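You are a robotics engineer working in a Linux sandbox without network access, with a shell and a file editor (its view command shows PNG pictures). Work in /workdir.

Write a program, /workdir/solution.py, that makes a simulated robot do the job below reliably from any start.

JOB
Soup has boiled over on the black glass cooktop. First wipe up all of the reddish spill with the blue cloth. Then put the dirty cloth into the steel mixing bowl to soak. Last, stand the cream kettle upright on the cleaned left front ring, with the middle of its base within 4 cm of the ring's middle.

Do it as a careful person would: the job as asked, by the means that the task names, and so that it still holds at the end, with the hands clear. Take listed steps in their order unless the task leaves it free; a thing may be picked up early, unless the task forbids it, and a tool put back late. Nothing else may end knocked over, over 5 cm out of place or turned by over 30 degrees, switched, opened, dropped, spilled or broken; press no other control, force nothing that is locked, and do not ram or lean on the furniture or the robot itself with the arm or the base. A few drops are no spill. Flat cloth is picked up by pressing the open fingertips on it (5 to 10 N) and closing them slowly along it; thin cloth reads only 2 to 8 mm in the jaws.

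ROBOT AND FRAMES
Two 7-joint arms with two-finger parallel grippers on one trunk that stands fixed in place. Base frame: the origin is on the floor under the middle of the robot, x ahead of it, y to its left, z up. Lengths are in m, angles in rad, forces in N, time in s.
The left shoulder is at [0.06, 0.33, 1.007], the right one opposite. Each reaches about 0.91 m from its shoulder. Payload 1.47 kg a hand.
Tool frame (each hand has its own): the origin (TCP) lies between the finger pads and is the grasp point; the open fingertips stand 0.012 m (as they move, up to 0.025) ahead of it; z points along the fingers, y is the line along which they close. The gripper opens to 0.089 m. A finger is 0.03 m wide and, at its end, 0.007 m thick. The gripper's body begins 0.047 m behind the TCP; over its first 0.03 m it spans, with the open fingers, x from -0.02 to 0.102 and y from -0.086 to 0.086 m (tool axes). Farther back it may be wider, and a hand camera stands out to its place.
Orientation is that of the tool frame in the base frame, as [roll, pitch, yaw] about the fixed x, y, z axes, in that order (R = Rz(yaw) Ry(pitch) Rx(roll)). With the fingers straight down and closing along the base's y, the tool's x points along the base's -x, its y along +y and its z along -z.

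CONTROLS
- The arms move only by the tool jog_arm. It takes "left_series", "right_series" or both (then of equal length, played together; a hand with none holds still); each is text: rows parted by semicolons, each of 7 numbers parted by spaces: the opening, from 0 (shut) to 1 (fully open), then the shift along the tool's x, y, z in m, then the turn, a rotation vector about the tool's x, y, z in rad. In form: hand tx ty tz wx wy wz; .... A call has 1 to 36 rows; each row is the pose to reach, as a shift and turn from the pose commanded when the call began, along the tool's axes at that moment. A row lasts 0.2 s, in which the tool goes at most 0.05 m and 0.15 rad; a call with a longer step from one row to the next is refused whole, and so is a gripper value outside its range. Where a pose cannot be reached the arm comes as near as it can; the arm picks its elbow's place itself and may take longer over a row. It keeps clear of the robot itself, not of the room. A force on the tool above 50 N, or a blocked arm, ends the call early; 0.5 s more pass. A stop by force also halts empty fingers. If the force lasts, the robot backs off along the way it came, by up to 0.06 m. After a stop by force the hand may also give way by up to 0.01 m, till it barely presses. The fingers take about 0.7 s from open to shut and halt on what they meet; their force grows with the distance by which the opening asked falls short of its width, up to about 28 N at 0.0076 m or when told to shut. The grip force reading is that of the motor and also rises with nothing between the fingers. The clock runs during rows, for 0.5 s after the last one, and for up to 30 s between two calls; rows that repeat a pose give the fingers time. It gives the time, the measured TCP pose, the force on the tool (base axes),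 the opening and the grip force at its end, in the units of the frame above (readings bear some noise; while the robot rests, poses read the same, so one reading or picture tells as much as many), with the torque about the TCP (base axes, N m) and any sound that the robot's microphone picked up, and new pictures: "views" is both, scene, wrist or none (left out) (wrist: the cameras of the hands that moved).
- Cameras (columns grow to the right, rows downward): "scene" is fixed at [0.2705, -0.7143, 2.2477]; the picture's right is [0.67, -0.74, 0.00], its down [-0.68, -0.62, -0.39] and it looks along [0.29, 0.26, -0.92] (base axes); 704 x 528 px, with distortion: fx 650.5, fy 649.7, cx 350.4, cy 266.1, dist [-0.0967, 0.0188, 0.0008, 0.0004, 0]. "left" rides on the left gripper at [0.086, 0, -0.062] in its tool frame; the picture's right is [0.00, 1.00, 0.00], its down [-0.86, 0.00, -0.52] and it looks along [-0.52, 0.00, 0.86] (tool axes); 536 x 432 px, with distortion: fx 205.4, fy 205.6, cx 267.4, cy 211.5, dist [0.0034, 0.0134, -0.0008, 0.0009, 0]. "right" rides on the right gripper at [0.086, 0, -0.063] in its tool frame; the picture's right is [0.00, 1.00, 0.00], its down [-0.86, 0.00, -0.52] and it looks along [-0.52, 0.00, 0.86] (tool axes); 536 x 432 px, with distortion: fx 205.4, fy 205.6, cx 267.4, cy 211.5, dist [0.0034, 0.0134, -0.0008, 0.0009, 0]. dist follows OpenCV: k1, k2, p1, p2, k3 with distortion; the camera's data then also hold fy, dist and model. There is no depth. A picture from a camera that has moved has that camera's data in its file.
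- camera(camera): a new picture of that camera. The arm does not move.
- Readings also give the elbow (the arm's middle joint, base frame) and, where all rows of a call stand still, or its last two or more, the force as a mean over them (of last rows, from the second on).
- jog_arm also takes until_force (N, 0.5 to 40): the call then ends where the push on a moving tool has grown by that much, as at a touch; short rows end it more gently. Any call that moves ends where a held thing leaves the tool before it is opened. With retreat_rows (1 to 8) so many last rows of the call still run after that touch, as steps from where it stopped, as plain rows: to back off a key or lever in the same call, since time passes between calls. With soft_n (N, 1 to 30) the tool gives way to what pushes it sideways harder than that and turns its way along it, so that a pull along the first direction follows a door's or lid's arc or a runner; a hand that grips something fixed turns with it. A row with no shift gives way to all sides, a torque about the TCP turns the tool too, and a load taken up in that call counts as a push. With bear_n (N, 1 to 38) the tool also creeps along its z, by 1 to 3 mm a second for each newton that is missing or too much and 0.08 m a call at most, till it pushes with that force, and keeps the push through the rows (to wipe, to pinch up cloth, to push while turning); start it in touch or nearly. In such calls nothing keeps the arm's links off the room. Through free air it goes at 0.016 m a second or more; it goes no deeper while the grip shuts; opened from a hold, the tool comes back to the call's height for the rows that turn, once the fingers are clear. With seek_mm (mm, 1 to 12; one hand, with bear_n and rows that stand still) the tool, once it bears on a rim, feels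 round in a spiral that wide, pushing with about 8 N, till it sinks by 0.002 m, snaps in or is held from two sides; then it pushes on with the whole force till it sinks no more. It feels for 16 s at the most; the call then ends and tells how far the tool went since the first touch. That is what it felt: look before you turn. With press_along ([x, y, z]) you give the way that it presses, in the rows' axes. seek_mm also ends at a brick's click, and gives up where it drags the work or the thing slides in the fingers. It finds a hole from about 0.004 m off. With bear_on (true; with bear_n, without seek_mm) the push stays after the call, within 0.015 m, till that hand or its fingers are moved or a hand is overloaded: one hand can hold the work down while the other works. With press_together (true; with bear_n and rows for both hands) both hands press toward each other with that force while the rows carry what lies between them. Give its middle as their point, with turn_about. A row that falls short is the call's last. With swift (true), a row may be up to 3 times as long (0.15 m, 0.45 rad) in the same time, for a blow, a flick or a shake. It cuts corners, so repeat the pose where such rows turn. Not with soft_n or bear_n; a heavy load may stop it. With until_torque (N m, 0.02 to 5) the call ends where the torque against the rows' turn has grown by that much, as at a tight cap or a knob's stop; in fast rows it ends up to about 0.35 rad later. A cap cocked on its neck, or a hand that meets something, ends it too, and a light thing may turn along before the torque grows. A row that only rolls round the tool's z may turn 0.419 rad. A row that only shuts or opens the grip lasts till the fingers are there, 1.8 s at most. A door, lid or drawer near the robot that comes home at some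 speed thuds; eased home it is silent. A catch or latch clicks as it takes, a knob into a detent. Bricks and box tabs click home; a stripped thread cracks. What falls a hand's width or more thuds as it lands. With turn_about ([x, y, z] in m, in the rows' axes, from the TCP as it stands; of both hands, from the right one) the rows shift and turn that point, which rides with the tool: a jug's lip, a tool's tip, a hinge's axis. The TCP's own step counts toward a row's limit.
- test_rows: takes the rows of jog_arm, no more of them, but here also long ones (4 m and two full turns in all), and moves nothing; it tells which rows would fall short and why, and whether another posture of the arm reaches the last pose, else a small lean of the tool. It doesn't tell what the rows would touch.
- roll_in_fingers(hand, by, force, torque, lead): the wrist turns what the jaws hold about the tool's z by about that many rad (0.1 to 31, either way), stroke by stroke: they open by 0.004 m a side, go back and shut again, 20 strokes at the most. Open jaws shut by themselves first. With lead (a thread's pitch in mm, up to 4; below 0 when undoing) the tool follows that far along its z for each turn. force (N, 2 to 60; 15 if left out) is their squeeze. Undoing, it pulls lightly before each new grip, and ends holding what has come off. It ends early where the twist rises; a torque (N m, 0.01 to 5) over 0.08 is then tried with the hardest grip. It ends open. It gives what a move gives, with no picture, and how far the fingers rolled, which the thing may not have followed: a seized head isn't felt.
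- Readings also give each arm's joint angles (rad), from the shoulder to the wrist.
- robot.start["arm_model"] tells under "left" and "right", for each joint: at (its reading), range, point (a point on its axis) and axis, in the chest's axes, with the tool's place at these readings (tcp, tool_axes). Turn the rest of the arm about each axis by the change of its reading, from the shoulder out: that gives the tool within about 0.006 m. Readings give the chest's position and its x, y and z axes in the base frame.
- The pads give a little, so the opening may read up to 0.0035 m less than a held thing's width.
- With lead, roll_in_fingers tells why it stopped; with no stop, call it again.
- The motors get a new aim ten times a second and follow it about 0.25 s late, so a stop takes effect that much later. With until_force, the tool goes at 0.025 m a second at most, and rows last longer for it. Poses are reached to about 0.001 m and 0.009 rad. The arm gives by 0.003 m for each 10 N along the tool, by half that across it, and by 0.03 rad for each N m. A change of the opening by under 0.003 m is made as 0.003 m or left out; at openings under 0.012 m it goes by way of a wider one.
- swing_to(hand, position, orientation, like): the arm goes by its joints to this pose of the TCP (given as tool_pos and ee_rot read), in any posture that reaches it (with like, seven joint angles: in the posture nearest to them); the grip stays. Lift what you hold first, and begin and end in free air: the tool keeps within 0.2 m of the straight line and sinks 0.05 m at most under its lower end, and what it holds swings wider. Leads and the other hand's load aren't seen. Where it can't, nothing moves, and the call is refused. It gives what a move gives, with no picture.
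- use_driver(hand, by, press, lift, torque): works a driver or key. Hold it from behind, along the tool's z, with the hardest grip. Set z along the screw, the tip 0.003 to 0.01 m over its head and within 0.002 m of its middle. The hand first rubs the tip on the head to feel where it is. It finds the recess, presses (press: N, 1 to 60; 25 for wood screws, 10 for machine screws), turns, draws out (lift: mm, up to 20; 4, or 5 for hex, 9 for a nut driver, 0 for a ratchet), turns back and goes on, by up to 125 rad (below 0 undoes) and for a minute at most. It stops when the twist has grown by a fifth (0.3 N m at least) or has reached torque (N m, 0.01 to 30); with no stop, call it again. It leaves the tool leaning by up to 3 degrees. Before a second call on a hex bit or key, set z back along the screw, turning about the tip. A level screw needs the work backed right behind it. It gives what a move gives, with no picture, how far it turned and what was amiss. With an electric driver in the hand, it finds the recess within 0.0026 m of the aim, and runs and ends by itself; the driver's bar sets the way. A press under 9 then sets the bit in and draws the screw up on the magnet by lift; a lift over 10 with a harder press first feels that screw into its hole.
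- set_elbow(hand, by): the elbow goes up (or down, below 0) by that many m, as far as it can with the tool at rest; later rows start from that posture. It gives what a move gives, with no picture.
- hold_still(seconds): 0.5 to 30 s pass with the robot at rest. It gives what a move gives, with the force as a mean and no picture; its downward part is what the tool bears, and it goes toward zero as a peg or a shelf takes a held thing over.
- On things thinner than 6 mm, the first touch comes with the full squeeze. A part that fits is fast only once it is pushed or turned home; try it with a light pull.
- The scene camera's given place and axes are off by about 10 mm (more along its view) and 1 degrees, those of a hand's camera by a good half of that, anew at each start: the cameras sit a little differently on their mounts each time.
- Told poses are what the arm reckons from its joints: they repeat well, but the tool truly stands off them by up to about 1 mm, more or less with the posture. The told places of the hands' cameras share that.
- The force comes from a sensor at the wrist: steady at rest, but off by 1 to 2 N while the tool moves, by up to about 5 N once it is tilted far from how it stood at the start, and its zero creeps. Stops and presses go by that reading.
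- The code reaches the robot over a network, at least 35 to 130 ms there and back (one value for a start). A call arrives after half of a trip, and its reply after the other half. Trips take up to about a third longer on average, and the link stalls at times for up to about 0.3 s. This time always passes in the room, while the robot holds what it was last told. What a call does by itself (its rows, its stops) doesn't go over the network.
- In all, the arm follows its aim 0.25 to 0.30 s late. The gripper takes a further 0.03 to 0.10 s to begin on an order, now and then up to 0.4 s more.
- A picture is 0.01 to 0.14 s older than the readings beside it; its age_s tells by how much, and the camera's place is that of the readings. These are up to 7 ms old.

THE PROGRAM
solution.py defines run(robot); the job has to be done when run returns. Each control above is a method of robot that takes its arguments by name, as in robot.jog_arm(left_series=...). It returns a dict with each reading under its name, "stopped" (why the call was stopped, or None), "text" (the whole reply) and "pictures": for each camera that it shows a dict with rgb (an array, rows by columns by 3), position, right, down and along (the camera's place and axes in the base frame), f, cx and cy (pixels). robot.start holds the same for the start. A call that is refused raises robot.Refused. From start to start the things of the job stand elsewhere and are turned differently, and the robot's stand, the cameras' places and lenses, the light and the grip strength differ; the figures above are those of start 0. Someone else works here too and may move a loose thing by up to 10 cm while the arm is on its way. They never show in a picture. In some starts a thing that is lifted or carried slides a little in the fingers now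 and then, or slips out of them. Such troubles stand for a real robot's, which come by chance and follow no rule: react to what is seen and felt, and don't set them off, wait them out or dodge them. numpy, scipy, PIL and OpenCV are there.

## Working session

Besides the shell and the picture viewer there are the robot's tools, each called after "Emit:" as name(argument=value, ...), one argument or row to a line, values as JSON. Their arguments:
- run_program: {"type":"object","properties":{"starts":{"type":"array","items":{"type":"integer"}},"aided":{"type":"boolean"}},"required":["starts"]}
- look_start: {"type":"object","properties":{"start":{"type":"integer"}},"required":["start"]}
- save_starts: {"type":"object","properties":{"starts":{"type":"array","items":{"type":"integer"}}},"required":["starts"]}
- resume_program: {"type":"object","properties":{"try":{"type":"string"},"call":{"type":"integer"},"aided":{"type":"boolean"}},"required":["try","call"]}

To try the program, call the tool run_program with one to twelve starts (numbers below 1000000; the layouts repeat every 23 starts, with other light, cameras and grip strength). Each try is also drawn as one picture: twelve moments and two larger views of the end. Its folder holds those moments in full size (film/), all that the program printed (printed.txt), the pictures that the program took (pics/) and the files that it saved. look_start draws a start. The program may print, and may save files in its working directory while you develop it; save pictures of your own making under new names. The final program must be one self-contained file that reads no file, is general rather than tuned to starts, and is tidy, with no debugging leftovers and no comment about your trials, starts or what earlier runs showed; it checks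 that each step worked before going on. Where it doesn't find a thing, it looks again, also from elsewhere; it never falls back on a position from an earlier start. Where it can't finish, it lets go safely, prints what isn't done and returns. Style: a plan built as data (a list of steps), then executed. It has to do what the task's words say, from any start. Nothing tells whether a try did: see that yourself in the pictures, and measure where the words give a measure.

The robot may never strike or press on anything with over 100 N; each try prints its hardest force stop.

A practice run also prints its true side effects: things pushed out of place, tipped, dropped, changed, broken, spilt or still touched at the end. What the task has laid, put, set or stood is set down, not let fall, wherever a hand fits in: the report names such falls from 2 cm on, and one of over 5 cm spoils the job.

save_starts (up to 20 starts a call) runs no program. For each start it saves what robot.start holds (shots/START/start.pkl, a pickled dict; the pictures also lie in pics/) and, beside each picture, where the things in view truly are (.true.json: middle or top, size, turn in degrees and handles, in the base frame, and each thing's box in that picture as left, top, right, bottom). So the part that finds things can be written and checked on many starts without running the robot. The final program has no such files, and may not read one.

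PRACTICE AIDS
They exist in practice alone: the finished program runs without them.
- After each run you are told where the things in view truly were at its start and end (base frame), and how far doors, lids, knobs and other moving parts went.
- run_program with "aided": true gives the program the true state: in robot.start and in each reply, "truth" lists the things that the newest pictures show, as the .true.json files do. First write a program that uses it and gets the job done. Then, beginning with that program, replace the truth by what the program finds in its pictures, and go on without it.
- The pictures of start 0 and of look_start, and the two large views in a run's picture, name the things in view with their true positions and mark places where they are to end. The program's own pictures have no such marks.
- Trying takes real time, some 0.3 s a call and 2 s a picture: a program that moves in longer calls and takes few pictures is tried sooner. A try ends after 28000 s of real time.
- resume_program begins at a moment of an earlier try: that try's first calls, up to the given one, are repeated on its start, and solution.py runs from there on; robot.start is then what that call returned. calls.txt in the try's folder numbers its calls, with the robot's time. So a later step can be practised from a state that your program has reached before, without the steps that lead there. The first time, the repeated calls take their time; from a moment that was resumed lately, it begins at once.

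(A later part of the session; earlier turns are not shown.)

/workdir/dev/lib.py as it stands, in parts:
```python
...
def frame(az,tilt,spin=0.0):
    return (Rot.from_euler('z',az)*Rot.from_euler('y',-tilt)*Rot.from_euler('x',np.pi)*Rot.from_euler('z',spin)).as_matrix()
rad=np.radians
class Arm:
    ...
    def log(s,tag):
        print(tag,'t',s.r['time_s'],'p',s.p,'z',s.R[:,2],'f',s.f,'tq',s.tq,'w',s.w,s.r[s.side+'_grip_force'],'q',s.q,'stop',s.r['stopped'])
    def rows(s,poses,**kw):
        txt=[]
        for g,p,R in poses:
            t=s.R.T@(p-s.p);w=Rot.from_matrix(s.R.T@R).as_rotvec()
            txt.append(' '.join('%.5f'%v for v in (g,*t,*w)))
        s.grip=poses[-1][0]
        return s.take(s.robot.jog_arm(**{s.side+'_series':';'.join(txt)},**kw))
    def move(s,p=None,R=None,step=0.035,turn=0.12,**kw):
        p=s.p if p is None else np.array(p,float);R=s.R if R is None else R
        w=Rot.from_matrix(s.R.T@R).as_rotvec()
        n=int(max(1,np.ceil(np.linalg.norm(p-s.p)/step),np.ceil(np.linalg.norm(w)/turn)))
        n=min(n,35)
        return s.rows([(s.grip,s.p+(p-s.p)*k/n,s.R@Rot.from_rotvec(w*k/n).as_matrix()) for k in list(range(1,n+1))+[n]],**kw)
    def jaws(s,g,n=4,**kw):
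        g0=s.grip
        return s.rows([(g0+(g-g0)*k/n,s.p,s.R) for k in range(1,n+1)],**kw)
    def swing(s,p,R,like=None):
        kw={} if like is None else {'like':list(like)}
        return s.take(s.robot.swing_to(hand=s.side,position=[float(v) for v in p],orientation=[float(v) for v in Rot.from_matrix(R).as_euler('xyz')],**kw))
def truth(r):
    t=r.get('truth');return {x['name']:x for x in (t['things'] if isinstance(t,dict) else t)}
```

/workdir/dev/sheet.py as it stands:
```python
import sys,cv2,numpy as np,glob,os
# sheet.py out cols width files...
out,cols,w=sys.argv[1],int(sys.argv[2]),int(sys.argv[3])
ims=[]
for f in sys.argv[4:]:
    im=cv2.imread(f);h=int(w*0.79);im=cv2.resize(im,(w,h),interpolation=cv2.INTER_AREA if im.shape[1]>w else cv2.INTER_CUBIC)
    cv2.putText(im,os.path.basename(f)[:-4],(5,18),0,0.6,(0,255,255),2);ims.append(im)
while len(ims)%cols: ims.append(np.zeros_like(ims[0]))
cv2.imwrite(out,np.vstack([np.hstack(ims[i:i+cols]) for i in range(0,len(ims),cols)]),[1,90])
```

View /workdir/dev/s.jpg

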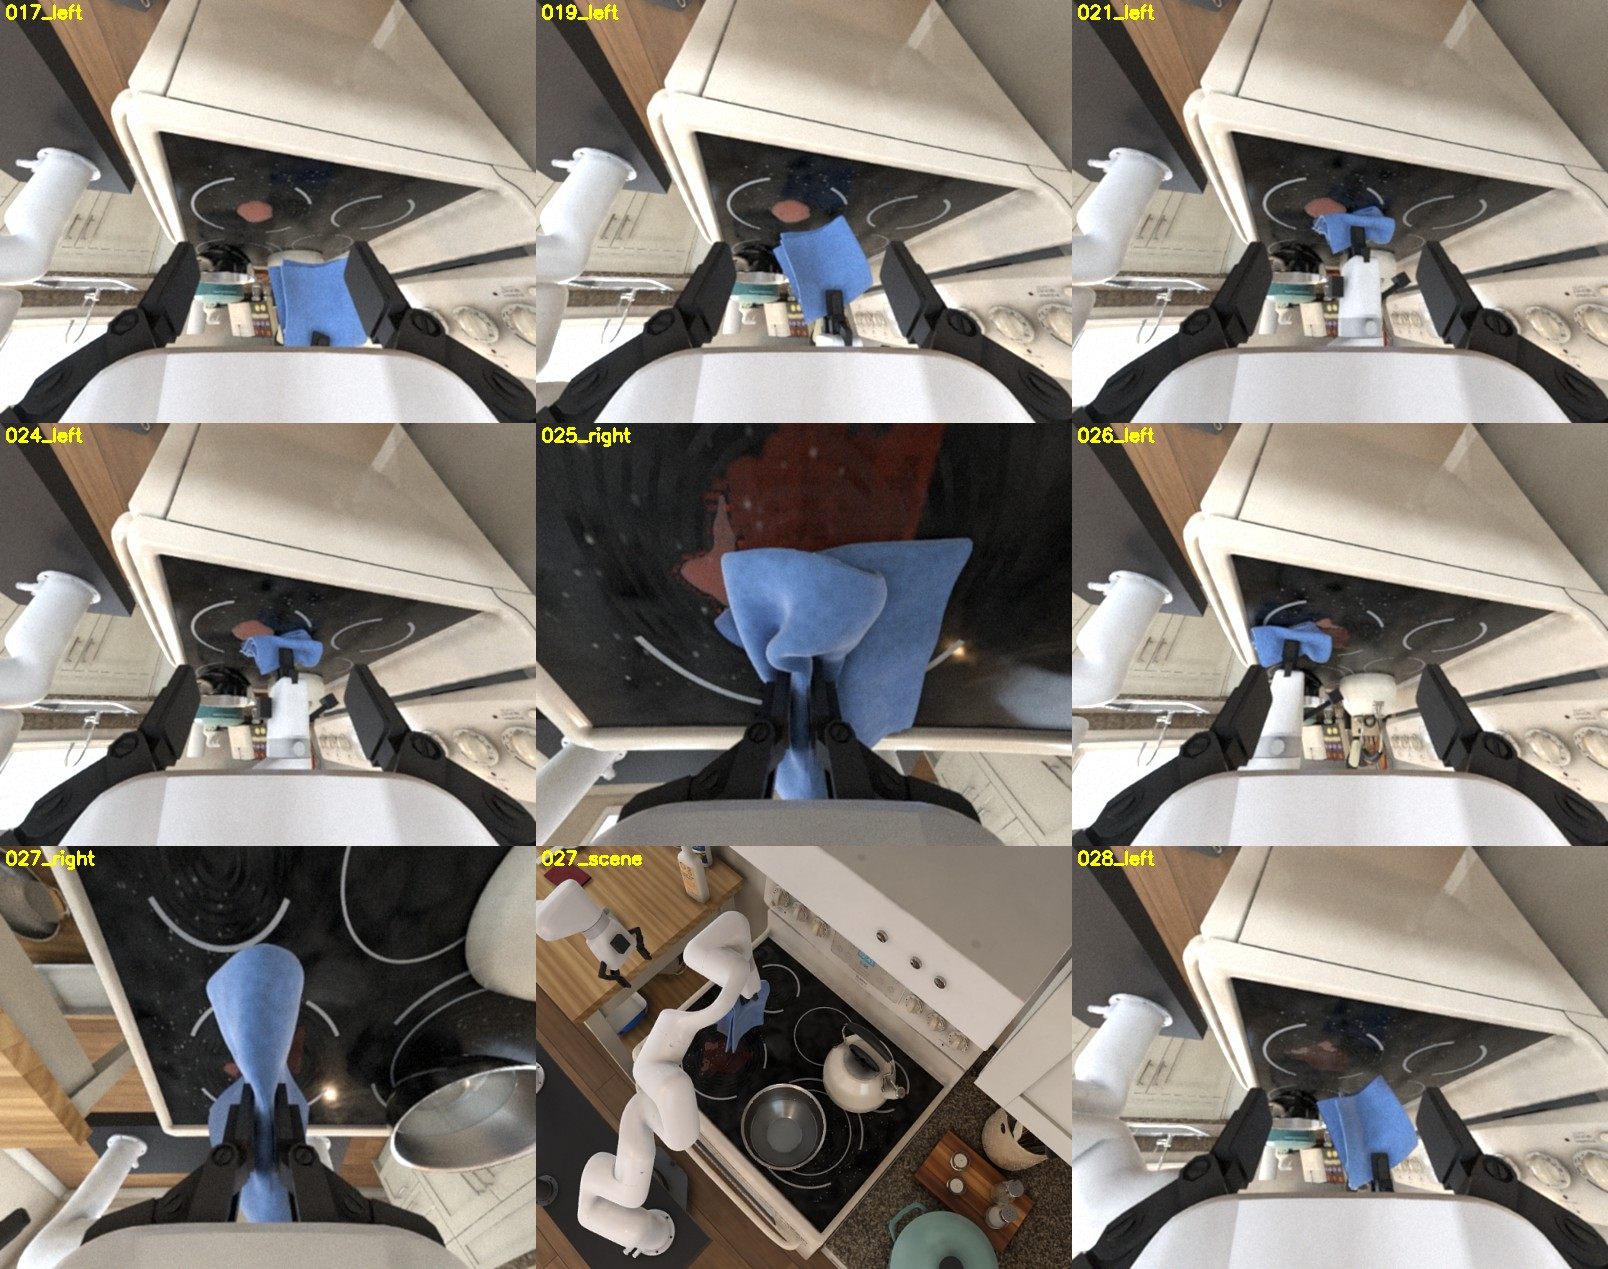

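```bash
cd /workdir; cat >> dev/lib.py <<'E'
def project(pic,P):
    d=np.asarray(P,float)-np.asarray(pic['position']);z=d@np.asarray(pic['along']);z=np.maximum(z,1e-3)
    x=d@np.asarray(pic['right'])/z;y=d@np.asarray(pic['down'])/z
    k1,k2,p1,p2,k3=pic['dist'];r2=np.minimum(x*x+y*y,9);s=1+r2*(k1+r2*(k2+r2*k3))
    return np.stack([pic['f']*(x*s+2*p1*x*y+p2*(r2+2*x*x))+pic['cx'],pic['fy']*(y*s+p1*(r2+2*y*y)+2*p2*x*y)+pic['cy']],-1)
def topview(pic,c,half=0.2,res=0.001,z=0.915):
    g=np.arange(half,-half,-res);X,Y=np.meshgrid(c[0]+g,c[1]+g,indexing='ij')
    uv=project(pic,np.stack([X,Y,np.full_like(X,z)],-1)).astype(np.float32)
    return cv2.remap(pic['rgb'],uv[...,0],uv[...,1],cv2.INTER_LINEAR)
def loadpic(f):
    p=json.load(open(f[:-4]+'.json'));p={k:(np.array(v) if isinstance(v,list) else v) for k,v in p.items()};p['rgb']=cv2.imread(f)[:,:,::-1].copy();return p
E
cat > dev/top.py <<'E'
import sys,os;sys.path.insert(0,'/workdir/dev')
from lib import *
# top.py x y half cols gain files
x,y,half,cols,gain=map(float,sys.argv[1:6]);cols=int(cols);ims=[]
for f in sys.argv[6:]:
    im=topview(loadpic(f),(x,y),half,2*half/360)[:360,:360,::-1]
    im=np.clip(im*gain,0,255).astype(np.uint8).copy();cv2.putText(im,os.path.basename(f)[:-4],(5,18),0,0.6,(0,255,255),2);ims.append(im)
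while len(ims)%cols: ims.append(np.zeros_like(ims[0]))
cv2.imwrite('dev/s.jpg',np.vstack([np.hstack(ims[i:i+cols]) for i in range(0,len(ims),cols)]),[1,92])
E
cat > dev/e3.py <<'E'
def run(robot):
    ring=np.array([0.536,-0.161,0.915])
    L=Arm(robot,'left');A=Arm(robot,'right');A.grip=0
    R=frame(0,0)
    L.swing([0.536,0.07,1.13],frame(rad(-90),rad(10),np.pi));L.log('L')
    def look():
        A.move([A.p[0],A.p[1],1.12],frame(0,rad(15)))
        A.move([0.66,-0.27,1.17],frame(0,rad(30)))
        robot.camera(camera='left');robot.camera(camera='scene')
    look()
    for k in range(4):
        A.move([ring[0]+0.06,ring[1],1.10],R)
        A.move([ring[0]+0.06,ring[1],0.985],R,step=0.02)
        A.move([ring[0]+0.06,ring[1],0.92],R,step=0.004,until_force=5);A.log('touch')
        z=A.p[2]
        pts=[]
        for j,y in enumerate((0.03,0,-0.03,0)):
            xs=np.linspace(0.06,-0.06,8)
            pts+=[(x,y) for x in (xs if j%2==0 else xs[::-1])]
        A.rows([(0,np.array([ring[0]+x,ring[1]+y,z]),R) for x,y in pts],bear_n=10);A.log('wipe')
        look()
E
cat dev/lib.py dev/e3.py > solution.py
```

```text
(no output)
```

Emit:
resume_program(
  try="005_start0",
  call=22,
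)

```text
start 0: the program ran to its end; ended at 114 s after 37 calls; force stops 0; side effects: blue cloth is still touched; picture: runs/006_start0/film.png
truly, at the start (base frame, m): blue microfiber cloth middle [0.752, -0.169, 0.921], its own corners [[0.687, -0.343, 0.918], [0.7, -0.342, 0.925], [0.656, -0.023, 0.924], [0.654, -0.022, 0.918]], 52% lying open; steel mixing bowl middle [0.496, -0.448, 0.965], turned 22.0 degrees; stovetop kettle middle [0.76, -0.508, 1.05], turned -90.0 degrees; left front ring top [0.536, -0.161, 0.915], turned -90.0 degrees
truly, at the end (base frame, m): blue microfiber cloth middle [0.68, -0.276, 1.1], its own corners [[0.609, -0.315, 1.017], [0.61, -0.317, 1.026], [0.606, -0.258, 1.028], [0.624, -0.277, 1.012]], 11% lying open; steel mixing bowl middle [0.496, -0.448, 0.965], turned 22.0 degrees; stovetop kettle middle [0.76, -0.508, 1.05], turned -90.0 degrees; left front ring top [0.536, -0.161, 0.915], turned -90.0 degrees; kettle lid middle [0.76, -0.49, 1.062], turned -90.0 degrees; clear key middle [0.932, -0.277, 1.108], slid to -0.0 (shut 0.0, open 0.002); panel lock key middle [0.932, -0.245, 1.108], slid to -0.0 (shut 0.0, open 0.002); oven light key middle [0.94, -0.277, 1.145], slid to -0.0 (shut 0.0, open 0.002); bake key middle [0.94, -0.245, 1.145], slid to -0.0 (shut 0.0, open 0.002); oven heat knob middle [0.927, -0.169, 1.127], turned to 0.0 degrees (shut 0.0, open 300.0); minus ten seconds key middle [0.932, -0.39, 1.11], slid to -0.0 (shut 0.0, open 0.002); plus one minute key middle [0.94, -0.39, 1.147], slid to -0.0 (shut 0.0, open 0.002); timer start key middle [0.932, -0.428, 1.11], slid to -0.0 (shut 0.0, open 0.002); plus ten seconds key middle [0.94, -0.428, 1.147], slid to -0.0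 (shut 0.0, open 0.002); left rear knob middle [0.927, -0.094, 1.127], turned to 0.0 degrees (shut 0.0, open 300.0); warming zone knob middle [0.927, -0.503, 1.127], turned to 0.0 degrees (shut 0.0, open 300.0)
truly, parts that move: oven heat knob turns from 0 (shut) to 300 (open) degrees: 0 at the start, 0 to 0 on the way, 0 at the end; left rear knob turns from 0 (shut) to 300 (open) degrees: 0 at the start, 0 to 0 on the way, 0 at the end; panel lock key slides from 0 (shut) to 2 (open) mm: -0 at the start, -0 to -0 on the way, -0 at the end; bake key slides from 0 (shut) to 2 (open) mm: -0 at the start, -0 to -0 on the way, -0 at the end; clear key slides from 0 (shut) to 2 (open) mm: -0 at the start, -0 to -0 on the way, -0 at the end; oven light key slides from 0 (shut) to 2 (open) mm: -0 at the start, -0 to -0 on the way, -0 at the end; left front knob turns from 0 (shut) to 300 (open) degrees: 0 at the start, 0 to 0 on the way, 0 at the end; power boost button slides from 0 (shut) to 3 (open) mm: -0 at the start, -0 to -0 on the way, -0 at the end
L t 43.5 p [0.5365 0.0704 1.1305] z [ 0.0025 -0.1721 -0.9851] f [ 0.6  0.  -0.1] tq [ 0.01  0.08 -0.02] w 0.0888 0.1 q [ 0.492  0.187 -0.073  1.368  0.169  1.515  1.993] stop None
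touch t 52.7 p [ 0.5978 -0.161   0.9763] z [ 0.007   0.0016 -1.    ] f [0.7 0.2 4.8] tq [ 0.01 -0.1   0.04] w 0.0103 26.6 q [ 0.939  0.4   -0.77   1.618  0.291  1.237  0.115] stop stopped in row 6 (right hand): the force on the tool changed by as much as was asked; the commanded pose now lies on the row's line, as far along as the tool got
wipe t 59.8 p [ 0.595  -0.1608  0.9708] z [-0.002   0.0016 -1.    ] f [-2.7  0.1  9.4] tq [ 0.03 -0.01  0.04] w 0.0103 26.7 q [ 0.864  0.377 -0.67   1.628  0.248  1.223  0.136] stop None
touch t 69.5 p [ 0.5965 -0.1602  0.974 ] z [ 0.003   0.0016 -1.    ] f [ 0.1 -0.4  4.6] tq [ 0.01 -0.06  0.04] w 0.0103 26.3 q [ 0.892  0.384 -0.707  1.623  0.262  1.229  0.134] stop stopped in row 6 (right hand): the force on the tool changed by as much as was asked; the commanded pose now lies on the row's line, as far along as the tool got
wipe t 76.6 p [ 0.5955 -0.1602  0.9688] z [-0.005   0.0066 -1.    ] f [-2.6  0.  10. ] tq [0.09 0.07 0.04] w 0.0103 26.5 q [ 0.813  0.367 -0.609  1.634  0.229  1.216  0.154] stop None
touch t 86.1 p [ 0.5973 -0.1621  0.9743] z [ 0.002  -0.0056 -1.    ] f [-0.7 -0.5  4.5] tq [ 0.08 -0.07  0.03] w 0.0103 26.9 q [ 0.813  0.365 -0.609  1.62   0.213  1.225  0.166] stop stopped in row 6 (right hand): the force on the tool changed by as much as was asked; the commanded pose now lies on the row's line, as far along as the tool got
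wipe t 93.2 p [ 0.5955 -0.1596  0.9687] z [ 0.002   0.0066 -1.    ] f [-3.1 -0.4 10. ] tq [0.15 0.01 0.04] w 0.0103 26.8 q [ 0.742  0.344 -0.517  1.642  0.187  1.199  0.183] stop None
touch t 102.6 p [ 0.5966 -0.1612  0.9759] z [-0.002   0.0016 -1.    ] f [ 0.1 -0.6  4. ] tq [ 0.15 -0.02  0.03] w 0.0103 26.6 q [ 0.742  0.347 -0.52   1.618  0.183  1.225  0.185] stop stopped in row 6 (right hand): the force on the tool changed by as much as was asked; the commanded pose now lies on the row's line, as far along as the tool got
wipe t 109.7 p [ 0.5947 -0.1593  0.9703] z [ 0.003   0.0036 -1.    ] f [-2.9 -0.3  9.5] tq [0.11 0.01 0.03] w 0.0103 26.3 q [ 0.679  0.33  -0.435  1.644  0.15   1.197  0.206] stop None
```

```bash
cd /workdir; python3 dev/top.py 0.536 -0.161 0.16 5 1.6 $(ls runs/006_start0/pics/*left.png | grep -v 000_|tail -5) $(ls runs/006_start0/pics/*scene.png | grep -v 000_|tail -5)
```

```text
(no output)
```

View /workdir/dev/s.jpg

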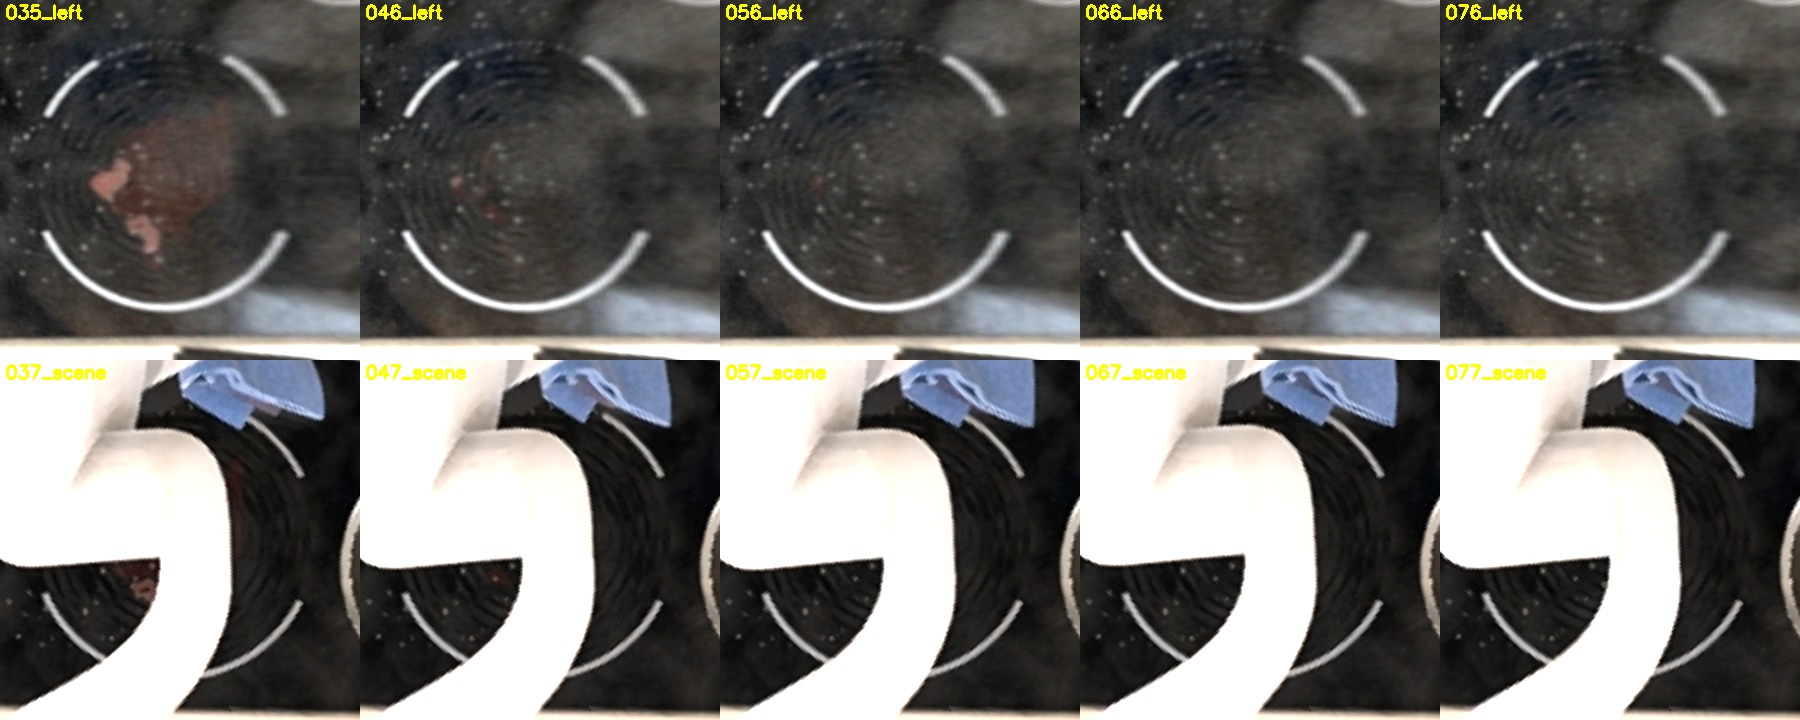

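```bash
cd /workdir; cat > dev/e4.py <<'E'
def run(robot):
    ring=np.array([0.536,-0.161,0.915]);b=np.array([0.496,-0.448,0.915]);h=np.array([0.76,-0.49,1.17])
    L=Arm(robot,'left');A=Arm(robot,'right');A.grip=0
    R=frame(0,0)
    A.move([0.56,-0.30,1.20],frame(0,rad(10)),views='wrist');A.log('a')
    A.move([b[0],b[1],1.20],R,views='both');A.log('over');robot.camera(camera='left')
    A.move([b[0],b[1],1.06],R,step=0.015,views='wrist');A.log('in')
    A.move([b[0],b[1],0.97],R,step=0.005,until_force=3,views='wrist');A.log('in')
    A.jaws(0.7,n=6,views='wrist');A.log('open')
    A.move([b[0],b[1],1.10],R,step=0.015);A.jaws(1)
    A.move([b[0]-0.03,b[1],1.17],frame(0,rad(30)),views='both');A.log('out')
    print(truth(A.r)['blue microfiber cloth'])
    K=frame(0,rad(88),np.pi/2)
    A.swing(h+[-0.16,0,0.02],K,like=[0,0,0,2.0,0,-0.5,1.57]);A.log('pre');robot.camera(camera='right')
    A.jaws(0.75)
    A.move(h+[-0.07,0,0],K,step=0.02,views='wrist');A.log('near')
    A.move(h+[0.005,0,0],K,step=0.005,until_force=5,views='wrist');A.log('at')
    A.jaws(0,n=8);A.log('shut')
    A.move(A.p+[0,0,0.03],K,step=0.005,views='both');A.log('lift');robot.camera(camera='left')
    print(truth(A.r)['stovetop kettle'])
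    z=A.p[2]
    A.move([h[0],-0.25,z],K,step=0.02);A.log('c1')
    A.move([ring[0]+0.005,ring[1],z],K,step=0.02,views='both');A.log('c2');print(truth(A.r)['stovetop kettle'])
    A.move(A.p+[0,0,-0.05],K,step=0.003,until_force=8);A.log('down')
    A.jaws(0.7,n=8);A.log('open')
    A.move(A.p+[-0.10,0,0],K,step=0.02,views='both');A.log('away');print(truth(A.r)['stovetop kettle'])
E
cat dev/lib.py dev/e4.py > solution.py
```

```text
(no output)
```

Emit:
resume_program(
  try="006_start0",
  call=59,
  aided=true,
)

```text
start 0: the program ran to its end; ended at 167 s after 22 calls; force stops 0; side effects: none; picture: runs/007_start0/film.png
truly, at the start (base frame, m): blue microfiber cloth middle [0.752, -0.169, 0.921], its own corners [[0.687, -0.343, 0.918], [0.7, -0.342, 0.925], [0.656, -0.023, 0.924], [0.654, -0.022, 0.918]], 52% lying open; steel mixing bowl middle [0.496, -0.448, 0.965], turned 22.0 degrees; stovetop kettle middle [0.76, -0.508, 1.05], turned -90.0 degrees; left front ring top [0.536, -0.161, 0.915], turned -90.0 degrees
truly, at the end (base frame, m): blue microfiber cloth middle [0.49, -0.439, 0.953], its own corners [[0.407, -0.457, 0.974], [0.415, -0.484, 0.972], [0.428, -0.404, 0.97], [0.441, -0.409, 0.943]], 15% lying open; steel mixing bowl middle [0.496, -0.448, 0.965], turned 22.0 degrees; stovetop kettle middle [0.535, -0.178, 1.05], turned -90.0 degrees; left front ring top [0.536, -0.161, 0.915], turned -90.0 degrees; kettle lid middle [0.535, -0.16, 1.062], turned -90.0 degrees; kettle whistle cap middle [0.536, -0.283, 1.045], turned to -0.0 degrees (shut 0.0, open 70.0); power boost button middle [0.924, 0.01, 1.082], slid to -0.0 (shut 0.0, open 0.003); left front knob middle [0.928, -0.019, 1.127], turned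 to 0.0 degrees (shut 0.0, open 300.0); left rear knob middle [0.927, -0.094, 1.127], turned to 0.0 degrees (shut 0.0, open 300.0); white scrub sponge middle [0.582, 0.45, 0.914]; cooktop spray bottle middle [0.874, 0.346, 1.022], turned -84.0 degrees
truly, parts that move: oven heat knob turns from 0 (shut) to 300 (open) degrees: 0 at the start, 0 to 0 on the way, 0 at the end; left rear knob turns from 0 (shut) to 300 (open) degrees: 0 at the start, 0 to 0 on the way, 0 at the end; panel lock key slides from 0 (shut) to 2 (open) mm: -0 at the start, -0 to -0 on the way, -0 at the end; bake key slides from 0 (shut) to 2 (open) mm: -0 at the start, -0 to -0 on the way, -0 at the end; clear key slides from 0 (shut) to 2 (open) mm: -0 at the start, -0 to -0 on the way, -0 at the end; left front knob turns from 0 (shut) to 300 (open) degrees: 0 at the start, 0 to 0 on the way, 0 at the end; oven light key slides from 0 (shut) to 2 (open) mm: -0 at the start, -0 to -0 on the way, -0 at the end; power boost button slides from 0 (shut) to 3 (open) mm: -0 at the start, -0 to -0 on the way, -0 at the end
 z [ 0.9994  0.0069 -0.0352] f [-1.  -1.6  3.2] tq [0.   0.45 0.28] w 0.0888 0.1 q [ 1.243 -0.969 -1.127  2.416  0.489 -0.597  0.291] stop None
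near t 139.3 p [ 0.6893 -0.4903  1.1704] z [ 0.9995 -0.0003 -0.0302] f [-0.9 -1.8  3.2] tq [0.01 0.44 0.32] w 0.0667 0.0 q [ 1.621 -0.967 -1.407  2.145  0.374 -0.634  0.291] stop None
at t 143.4 p [ 0.7655 -0.4902  1.1699] z [ 0.9993 -0.0001 -0.0372] f [-0.6 -1.4  3.3] tq [0.01 0.46 0.25] w 0.0667 0.0 q [ 1.909 -0.96  -1.593  1.833  0.384 -0.553  0.265] stop None
shut t 147.7 p [ 0.7654 -0.4898  1.1693] z [ 0.9991  0.0003 -0.0422] f [-1.2 -1.1  3.2] tq [0.32 0.41 0.31] w 0.0259 23.7 q [ 1.909 -0.955 -1.595  1.833  0.394 -0.552  0.269] stop None
lift t 150.7 p [ 0.7646 -0.4897  1.1997] z [ 0.9994 -0.0005 -0.0332] f [-0.5 -1.7 -8.1] tq [0.22 0.39 0.31] w 0.0259 23.5 q [ 1.906 -0.873 -1.599  1.792  0.452 -0.504  0.271] stop None
{'name': 'stovetop kettle', 'centre': [0.761, -0.511, 1.08], 'size': [0.242, 0.201, 0.269], 'yaw': -90.0, 'tilt': 2, 'foot_top_z': [0.942, 1.219], 'handles': [[0.759, -0.49, 1.2]]}
c1 t 154.9 p [ 0.7606 -0.2509  1.1999] z [ 0.9994  0.0017 -0.0332] f [-0.6 -1.6 -7.9] tq [0.21 0.44 0.28] w 0.0259 23.5 q [ 2.484 -0.754 -1.744  1.735  0.658 -0.911  0.276] stop None
c2 t 159.0 p [ 0.5411 -0.1595  1.1992] z [ 0.9993 -0.0003 -0.0362] f [-1.2 -1.8 -8.5] tq [0.18 0.37 0.29] w 0.0259 23.1 q [ 2.231 -0.578 -1.192  2.321  0.929 -1.384  0.436] stop None
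{'name': 'stovetop kettle', 'centre': [0.536, -0.18, 1.08], 'size': [0.242, 0.201, 0.269], 'yaw': -90.0, 'tilt': 1, 'foot_top_z': [0.942, 1.217], 'handles': [[0.536, -0.16, 1.2]]}
down t 162.3 p [ 0.5408 -0.1598  1.1691] z [ 0.9994  0.0002 -0.0352] f [-1.3 -1.5 -5.5] tq [0.47 0.39 0.33] w 0.0259 22.6 q [ 2.231 -0.497 -1.279  2.4    0.888 -1.36   0.607] stop stopped in row 13 (right hand): the force on the tool changed by as much as was asked; the commanded pose now lies on the row's line, as far along as the tool got
open t 165.0 p [ 0.5406 -0.1594  1.1692] z [ 0.9995 -0.0011 -0.0312] f [-0.6 -1.8  2.9] tq [0.01 0.4  0.31] w 0.0619 0.1 q [ 2.232 -0.489 -1.285  2.402  0.885 -1.358  0.607] stop None
away t 166.8 p [ 0.44   -0.1603  1.1696] z [ 0.9993  0.0037 -0.0382] f [-1.  -1.7  3.3] tq [0.02 0.46 0.29] w 0.0619 0.1 q [ 1.925 -0.473 -0.771  2.618  1.126 -1.464  0.649] stop None
{'name': 'stovetop kettle', 'centre': [0.535, -0.178, 1.05], 'size': [0.242, 0.201, 0.269], 'yaw': -90.0, 'tilt': 0, 'foot_top_z': [0.915, 1.184], 'handles': [[0.535, -0.16, 1.17]]}
```

```bash
cd /workdir; head -12 runs/007_start0/printed.txt | cut -c1-230; ls runs/007_start0/pics/*.png | grep -v 000_ | wc -l; python3 dev/sheet.py dev/s.jpg 5 380 $(ls runs/007_start0/pics/*.png | grep -v 000_ | tail -20)
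```

```text
a t 115.1 p [ 0.5597 -0.2992  1.2008] z [ 0.1751 -0.0036 -0.9845] f [ 0.1 -0.4 -0.3] tq [0.09 0.   0.05] w 0.0108 26.4 q [ 0.571  0.017 -0.51   1.395 -0.005  1.555  0.061] stop None
over t 117.0 p [ 0.4957 -0.4477  1.1994] z [-0.002   0.0076 -1.    ] f [ 0.  -0.4 -0.7] tq [ 0.08 -0.02  0.03] w 0.0108 26.6 q [ 0.375  0.021 -0.656  1.344  0.019  1.785 -0.278] stop None
in t 120.0 p [ 0.4953 -0.4489  1.0594] z [-0.003  -0.0036 -1.    ] f [-0.2 -0.2 -0.1] tq [ 0.08 -0.06  0.04] w 0.0103 26.1 q [ 0.478 -0.126 -0.695  1.88  -0.086  1.361 -0.192] stop None
in t 124.2 p [ 0.4966 -0.4482  0.9839] z [ 0.002   0.0036 -1.    ] f [ 0.3 -0.5  2.2] tq [0.12 0.01 0.03] w 0.0103 26.9 q [ 0.456 -0.087 -0.7    2.066 -0.058  1.141 -0.215] stop stopped in row 18 (right hand): the force on the too
open t 126.0 p [ 0.4965 -0.4473  0.9828] z [-0.      0.0036 -1.    ] f [-0.1 -0.4 -0.2] tq [ 0.03 -0.01  0.  ] w 0.0624 0.0 q [ 0.456 -0.089 -0.698  2.07  -0.059  1.14  -0.222] stop None
out t 132.7 p [ 0.4656 -0.4478  1.1705] z [ 0.5012 -0.0016 -0.8653] f [ 0.2 -1.4  1.3] tq [0.19 0.08 0.12] w 0.0888 0.1 q [ 0.382 -0.661 -0.511  2.15  -0.284  1.063 -0.045] stop None
{'name': 'blue microfiber cloth', 'centre': [0.49, -0.439, 0.953], 'corners': [[0.578, -0.448, 0.959], [0.558, -0.393, 0.958], [0.437, -0.388, 0.965], [0.418, -0.492, 0.978]], 'top_z': 0.998, 'own_corners': [[0.407, -0.457, 0.974]
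pre t 135.5 p [ 0.5999 -0.4903  1.1895] z [ 0.9994  0.0069 -0.0352] f [-1.  -1.6  3.2] tq [0.   0.45 0.28] w 0.0888 0.1 q [ 1.243 -0.969 -1.127  2.416  0.489 -0.597  0.291] stop None
near t 139.3 p [ 0.6893 -0.4903  1.1704] z [ 0.9995 -0.0003 -0.0302] f [-0.9 -1.8  3.2] tq [0.01 0.44 0.32] w 0.0667 0.0 q [ 1.621 -0.967 -1.407  2.145  0.374 -0.634  0.291] stop None
at t 143.4 p [ 0.7655 -0.4902  1.1699] z [ 0.9993 -0.0001 -0.0372] f [-0.6 -1.4  3.3] tq [0.01 0.46 0.25] w 0.0667 0.0 q [ 1.909 -0.96  -1.593  1.833  0.384 -0.553  0.265] stop None
shut t 147.7 p [ 0.7654 -0.4898  1.1693] z [ 0.9991  0.0003 -0.0422] f [-1.2 -1.1  3.2] tq [0.32 0.41 0.31] w 0.0259 23.7 q [ 1.909 -0.955 -1.595  1.833  0.394 -0.552  0.269] stop None
lift t 150.7 p [ 0.7646 -0.4897  1.1997] z [ 0.9994 -0.0005 -0.0332] f [-0.5 -1.7 -8.1] tq [0.22 0.39 0.31] w 0.0259 23.5 q [ 1.906 -0.873 -1.599  1.792  0.452 -0.504  0.271] stop None
20
```

View /workdir/dev/s.jpg

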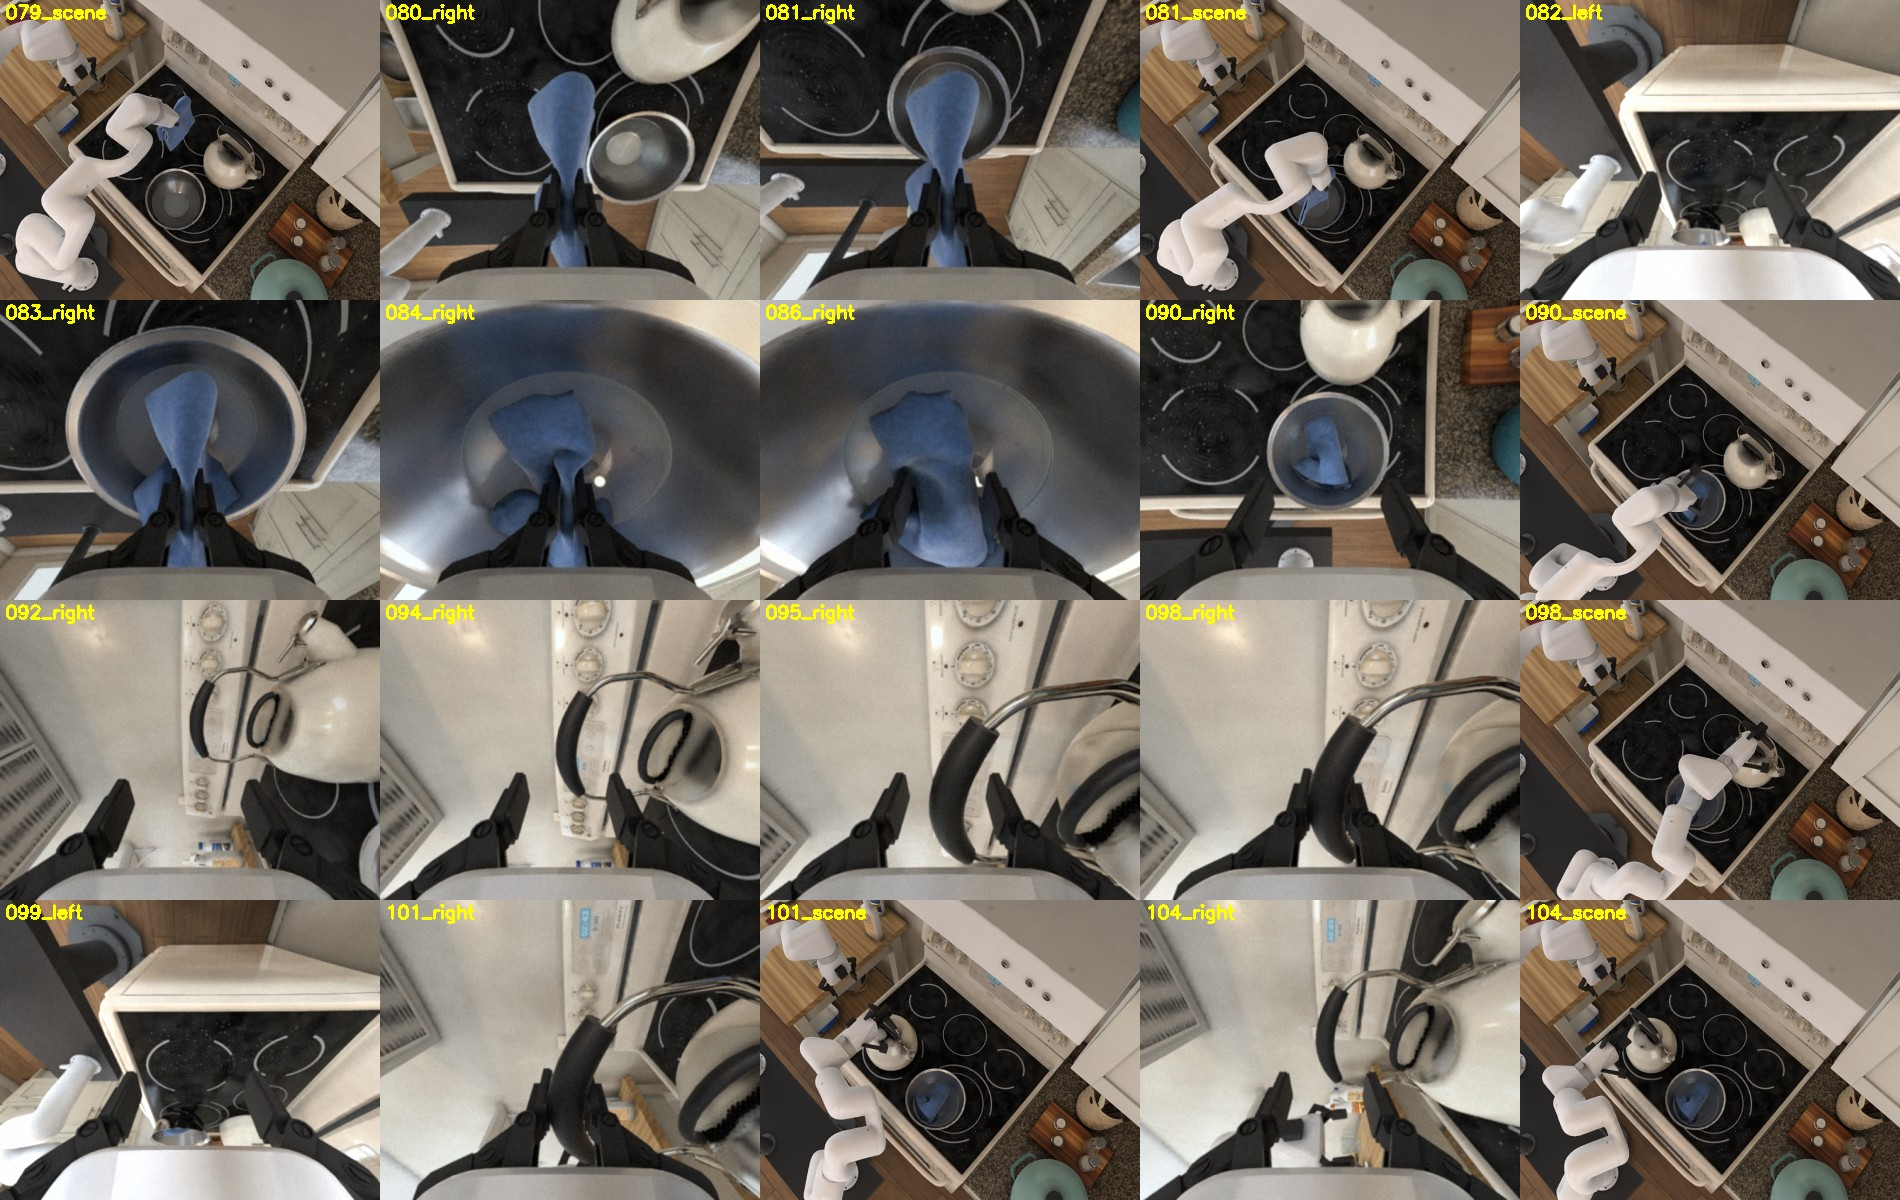

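```bash
cd /workdir; cat > dev/e5.py <<'E'
def run(robot):
    T={};data=[]
    L=Arm(robot,'left');A=Arm(robot,'right')
    def note(r,tag):
        for n,t in truth(r).items():
            if n in T and n in('steel mixing bowl','stovetop kettle','blue microfiber cloth') and np.linalg.norm(np.subtract(t['centre'],T[n]['centre']))>0.008:
                if n!='blue microfiber cloth' or A.w>0.03: print('  MOVED',tag,n,T[n]['centre'],t['centre'],t.get('yaw'),t.get('tilt'))
            T[n]=t
        data.append((tag,{c:{k:v for k,v in p.items()} for c,p in r['pictures'].items()},dict(T),A.p,A.R))
    def look(tag,*cams):
        for c in cams: note(robot.camera(camera=c),tag)
    def log(tag): print(tag,A.r['time_s'],A.p,'f',A.f,'w',A.w,'el',A.r['right_elbow'],(A.r['stopped'] or '')[:110])
    note(robot.start,'start')
    ring=np.array(T['left front ring']['top'])
    C=lambda:np.array(T['blue microfiber cloth']['centre']);B=lambda:np.array(T['steel mixing bowl']['centre']);H=lambda:np.array(T['stovetop kettle']['handles'][0])
    L.swing(ring+[0,0.23,0.23],frame(rad(-90),rad(5),np.pi))
    A.swing(ring+[0.0,-0.13,0.30],frame(0,rad(35)),like=[0.2,-0.3,0,1.8,0,1.0,0.2]);log('survey')
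    look('survey','right','left')
    c=C();R=frame(rad(6),rad(22))
    A.move([c[0]-0.06,c[1],1.08],frame(rad(6),rad(35)));look('cloth1','right')
    c=C();A.move([c[0]-0.01,c[1],0.98],R);look('cloth2','right','left')
    c=C();A.move([c[0]-0.01,c[1],0.96],R);log('above')
    A.move([c[0]-0.01,c[1],0.92],R,step=0.004,until_force=4);log('touch')
    d=R.T@np.array([0,0,-1.])
    A.jaws(1,n=4,bear_n=8,press_along=list(d));A.jaws(0,n=14,bear_n=8,press_along=list(d));log('pinch')
    A.move(A.p+[-0.02,0,0.05],step=0.015);log('lift')
    R=frame(0,0)
    A.move(ring+[0.09,0,0.2],frame(0,rad(15)),step=0.025);log('lift');look('held','right','left')
    for k,(ys,hx) in enumerate([((0,0.025,-0.025,0),0.05),((0.05,0.025,0,-0.025,-0.05),0.07),((0.06,0.02,-0.02,-0.06),0.075)]):
        if A.w<0.002: print('LOST');look('lost','right','left','scene');break
        A.move(ring+[hx-0.02,ys[0],0.19],frame(0,rad(5)))
        A.move(ring+[hx-0.02,ys[0],0.07],R,step=0.02)
        A.move(ring+[hx-0.02,ys[0],0.005],R,step=0.004,until_force=5);log('touch')
        z=A.p[2];pts=[]
        for j,y in enumerate(ys):
            xs=np.linspace(hx,-hx,7);pts+=[(x,y) for x in (xs if j%2==0 else xs[::-1])]
        A.rows([(0,np.array([ring[0]+x,ring[1]+y,z]),R) for x,y in pts],bear_n=10);log('wipe')
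        A.move([A.p[0],A.p[1],1.13],frame(0,rad(10)),step=0.025)
        A.move(ring+[0.0,-0.16,0.28],frame(0,rad(15)),step=0.025);log('insp');look('insp%d'%k,'right','left','scene')
    if A.w>0.002:
        b=B();A.move([b[0],b[1],1.20],R,step=0.025);log('over');look('bowl1','right')
        b=B();A.move([b[0],b[1],1.20],R);A.move([b[0],b[1],1.10],R,step=0.015);look('bowl2','right')
        A.move([b[0],b[1],1.02],R,step=0.015)
        A.move([b[0],b[1],0.97],R,step=0.005,until_force=3);log('in')
        A.jaws(0.7,n=6);A.move([b[0],b[1],1.10],R,step=0.015)
    A.jaws(1);b=B()
    A.move([b[0]-0.01,b[1],1.21],frame(0,rad(35)));look('soak','right','scene');print(T['blue microfiber cloth']['centre'],T['blue microfiber cloth']['top_z'],b)
    h=H();K=frame(0,rad(88),np.pi/2)
    A.swing(h+[-0.22,0,0.02],K,like=[0,-0.3,0,2.2,0,-0.6,1.57]);log('pre');look('k1','right')
    h=H();A.grip=0.8;A.move(h+[-0.13,0,0],K,step=0.02);look('k2','right')
    h=H();A.move(h+[-0.06,0,0],K,step=0.02);look('k3','right')
    h=H();A.move(h+[-0.05,0,0],K,step=0.02);A.move(h+[0.008,0,0],K,step=0.005,until_force=5);log('at');look('k4','right')
    A.jaws(0,n=8);log('shut')
    A.move(A.p+[0,0,0.025],K,step=0.005);log('lift');look('k5','right','left')
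    z=A.p[2]
    A.move([h[0]-0.02,ring[1]-0.08,z],K,step=0.02);log('c1')
    A.move([ring[0]+0.005,ring[1],z],K,step=0.02);log('c2');look('k6','right','left')
    A.move(A.p+[0,0,-0.05],K,step=0.003,until_force=8);log('down')
    A.jaws(0.7,n=8)
    A.move(A.p+[-0.13,0,0],K,step=0.02);look('k7','right','left','scene');print(T['stovetop kettle'])
    pickle.dump(data,open('data.pkl','wb'))
E
cat dev/lib.py dev/e5.py > solution.py
```

```text
(no output)
```

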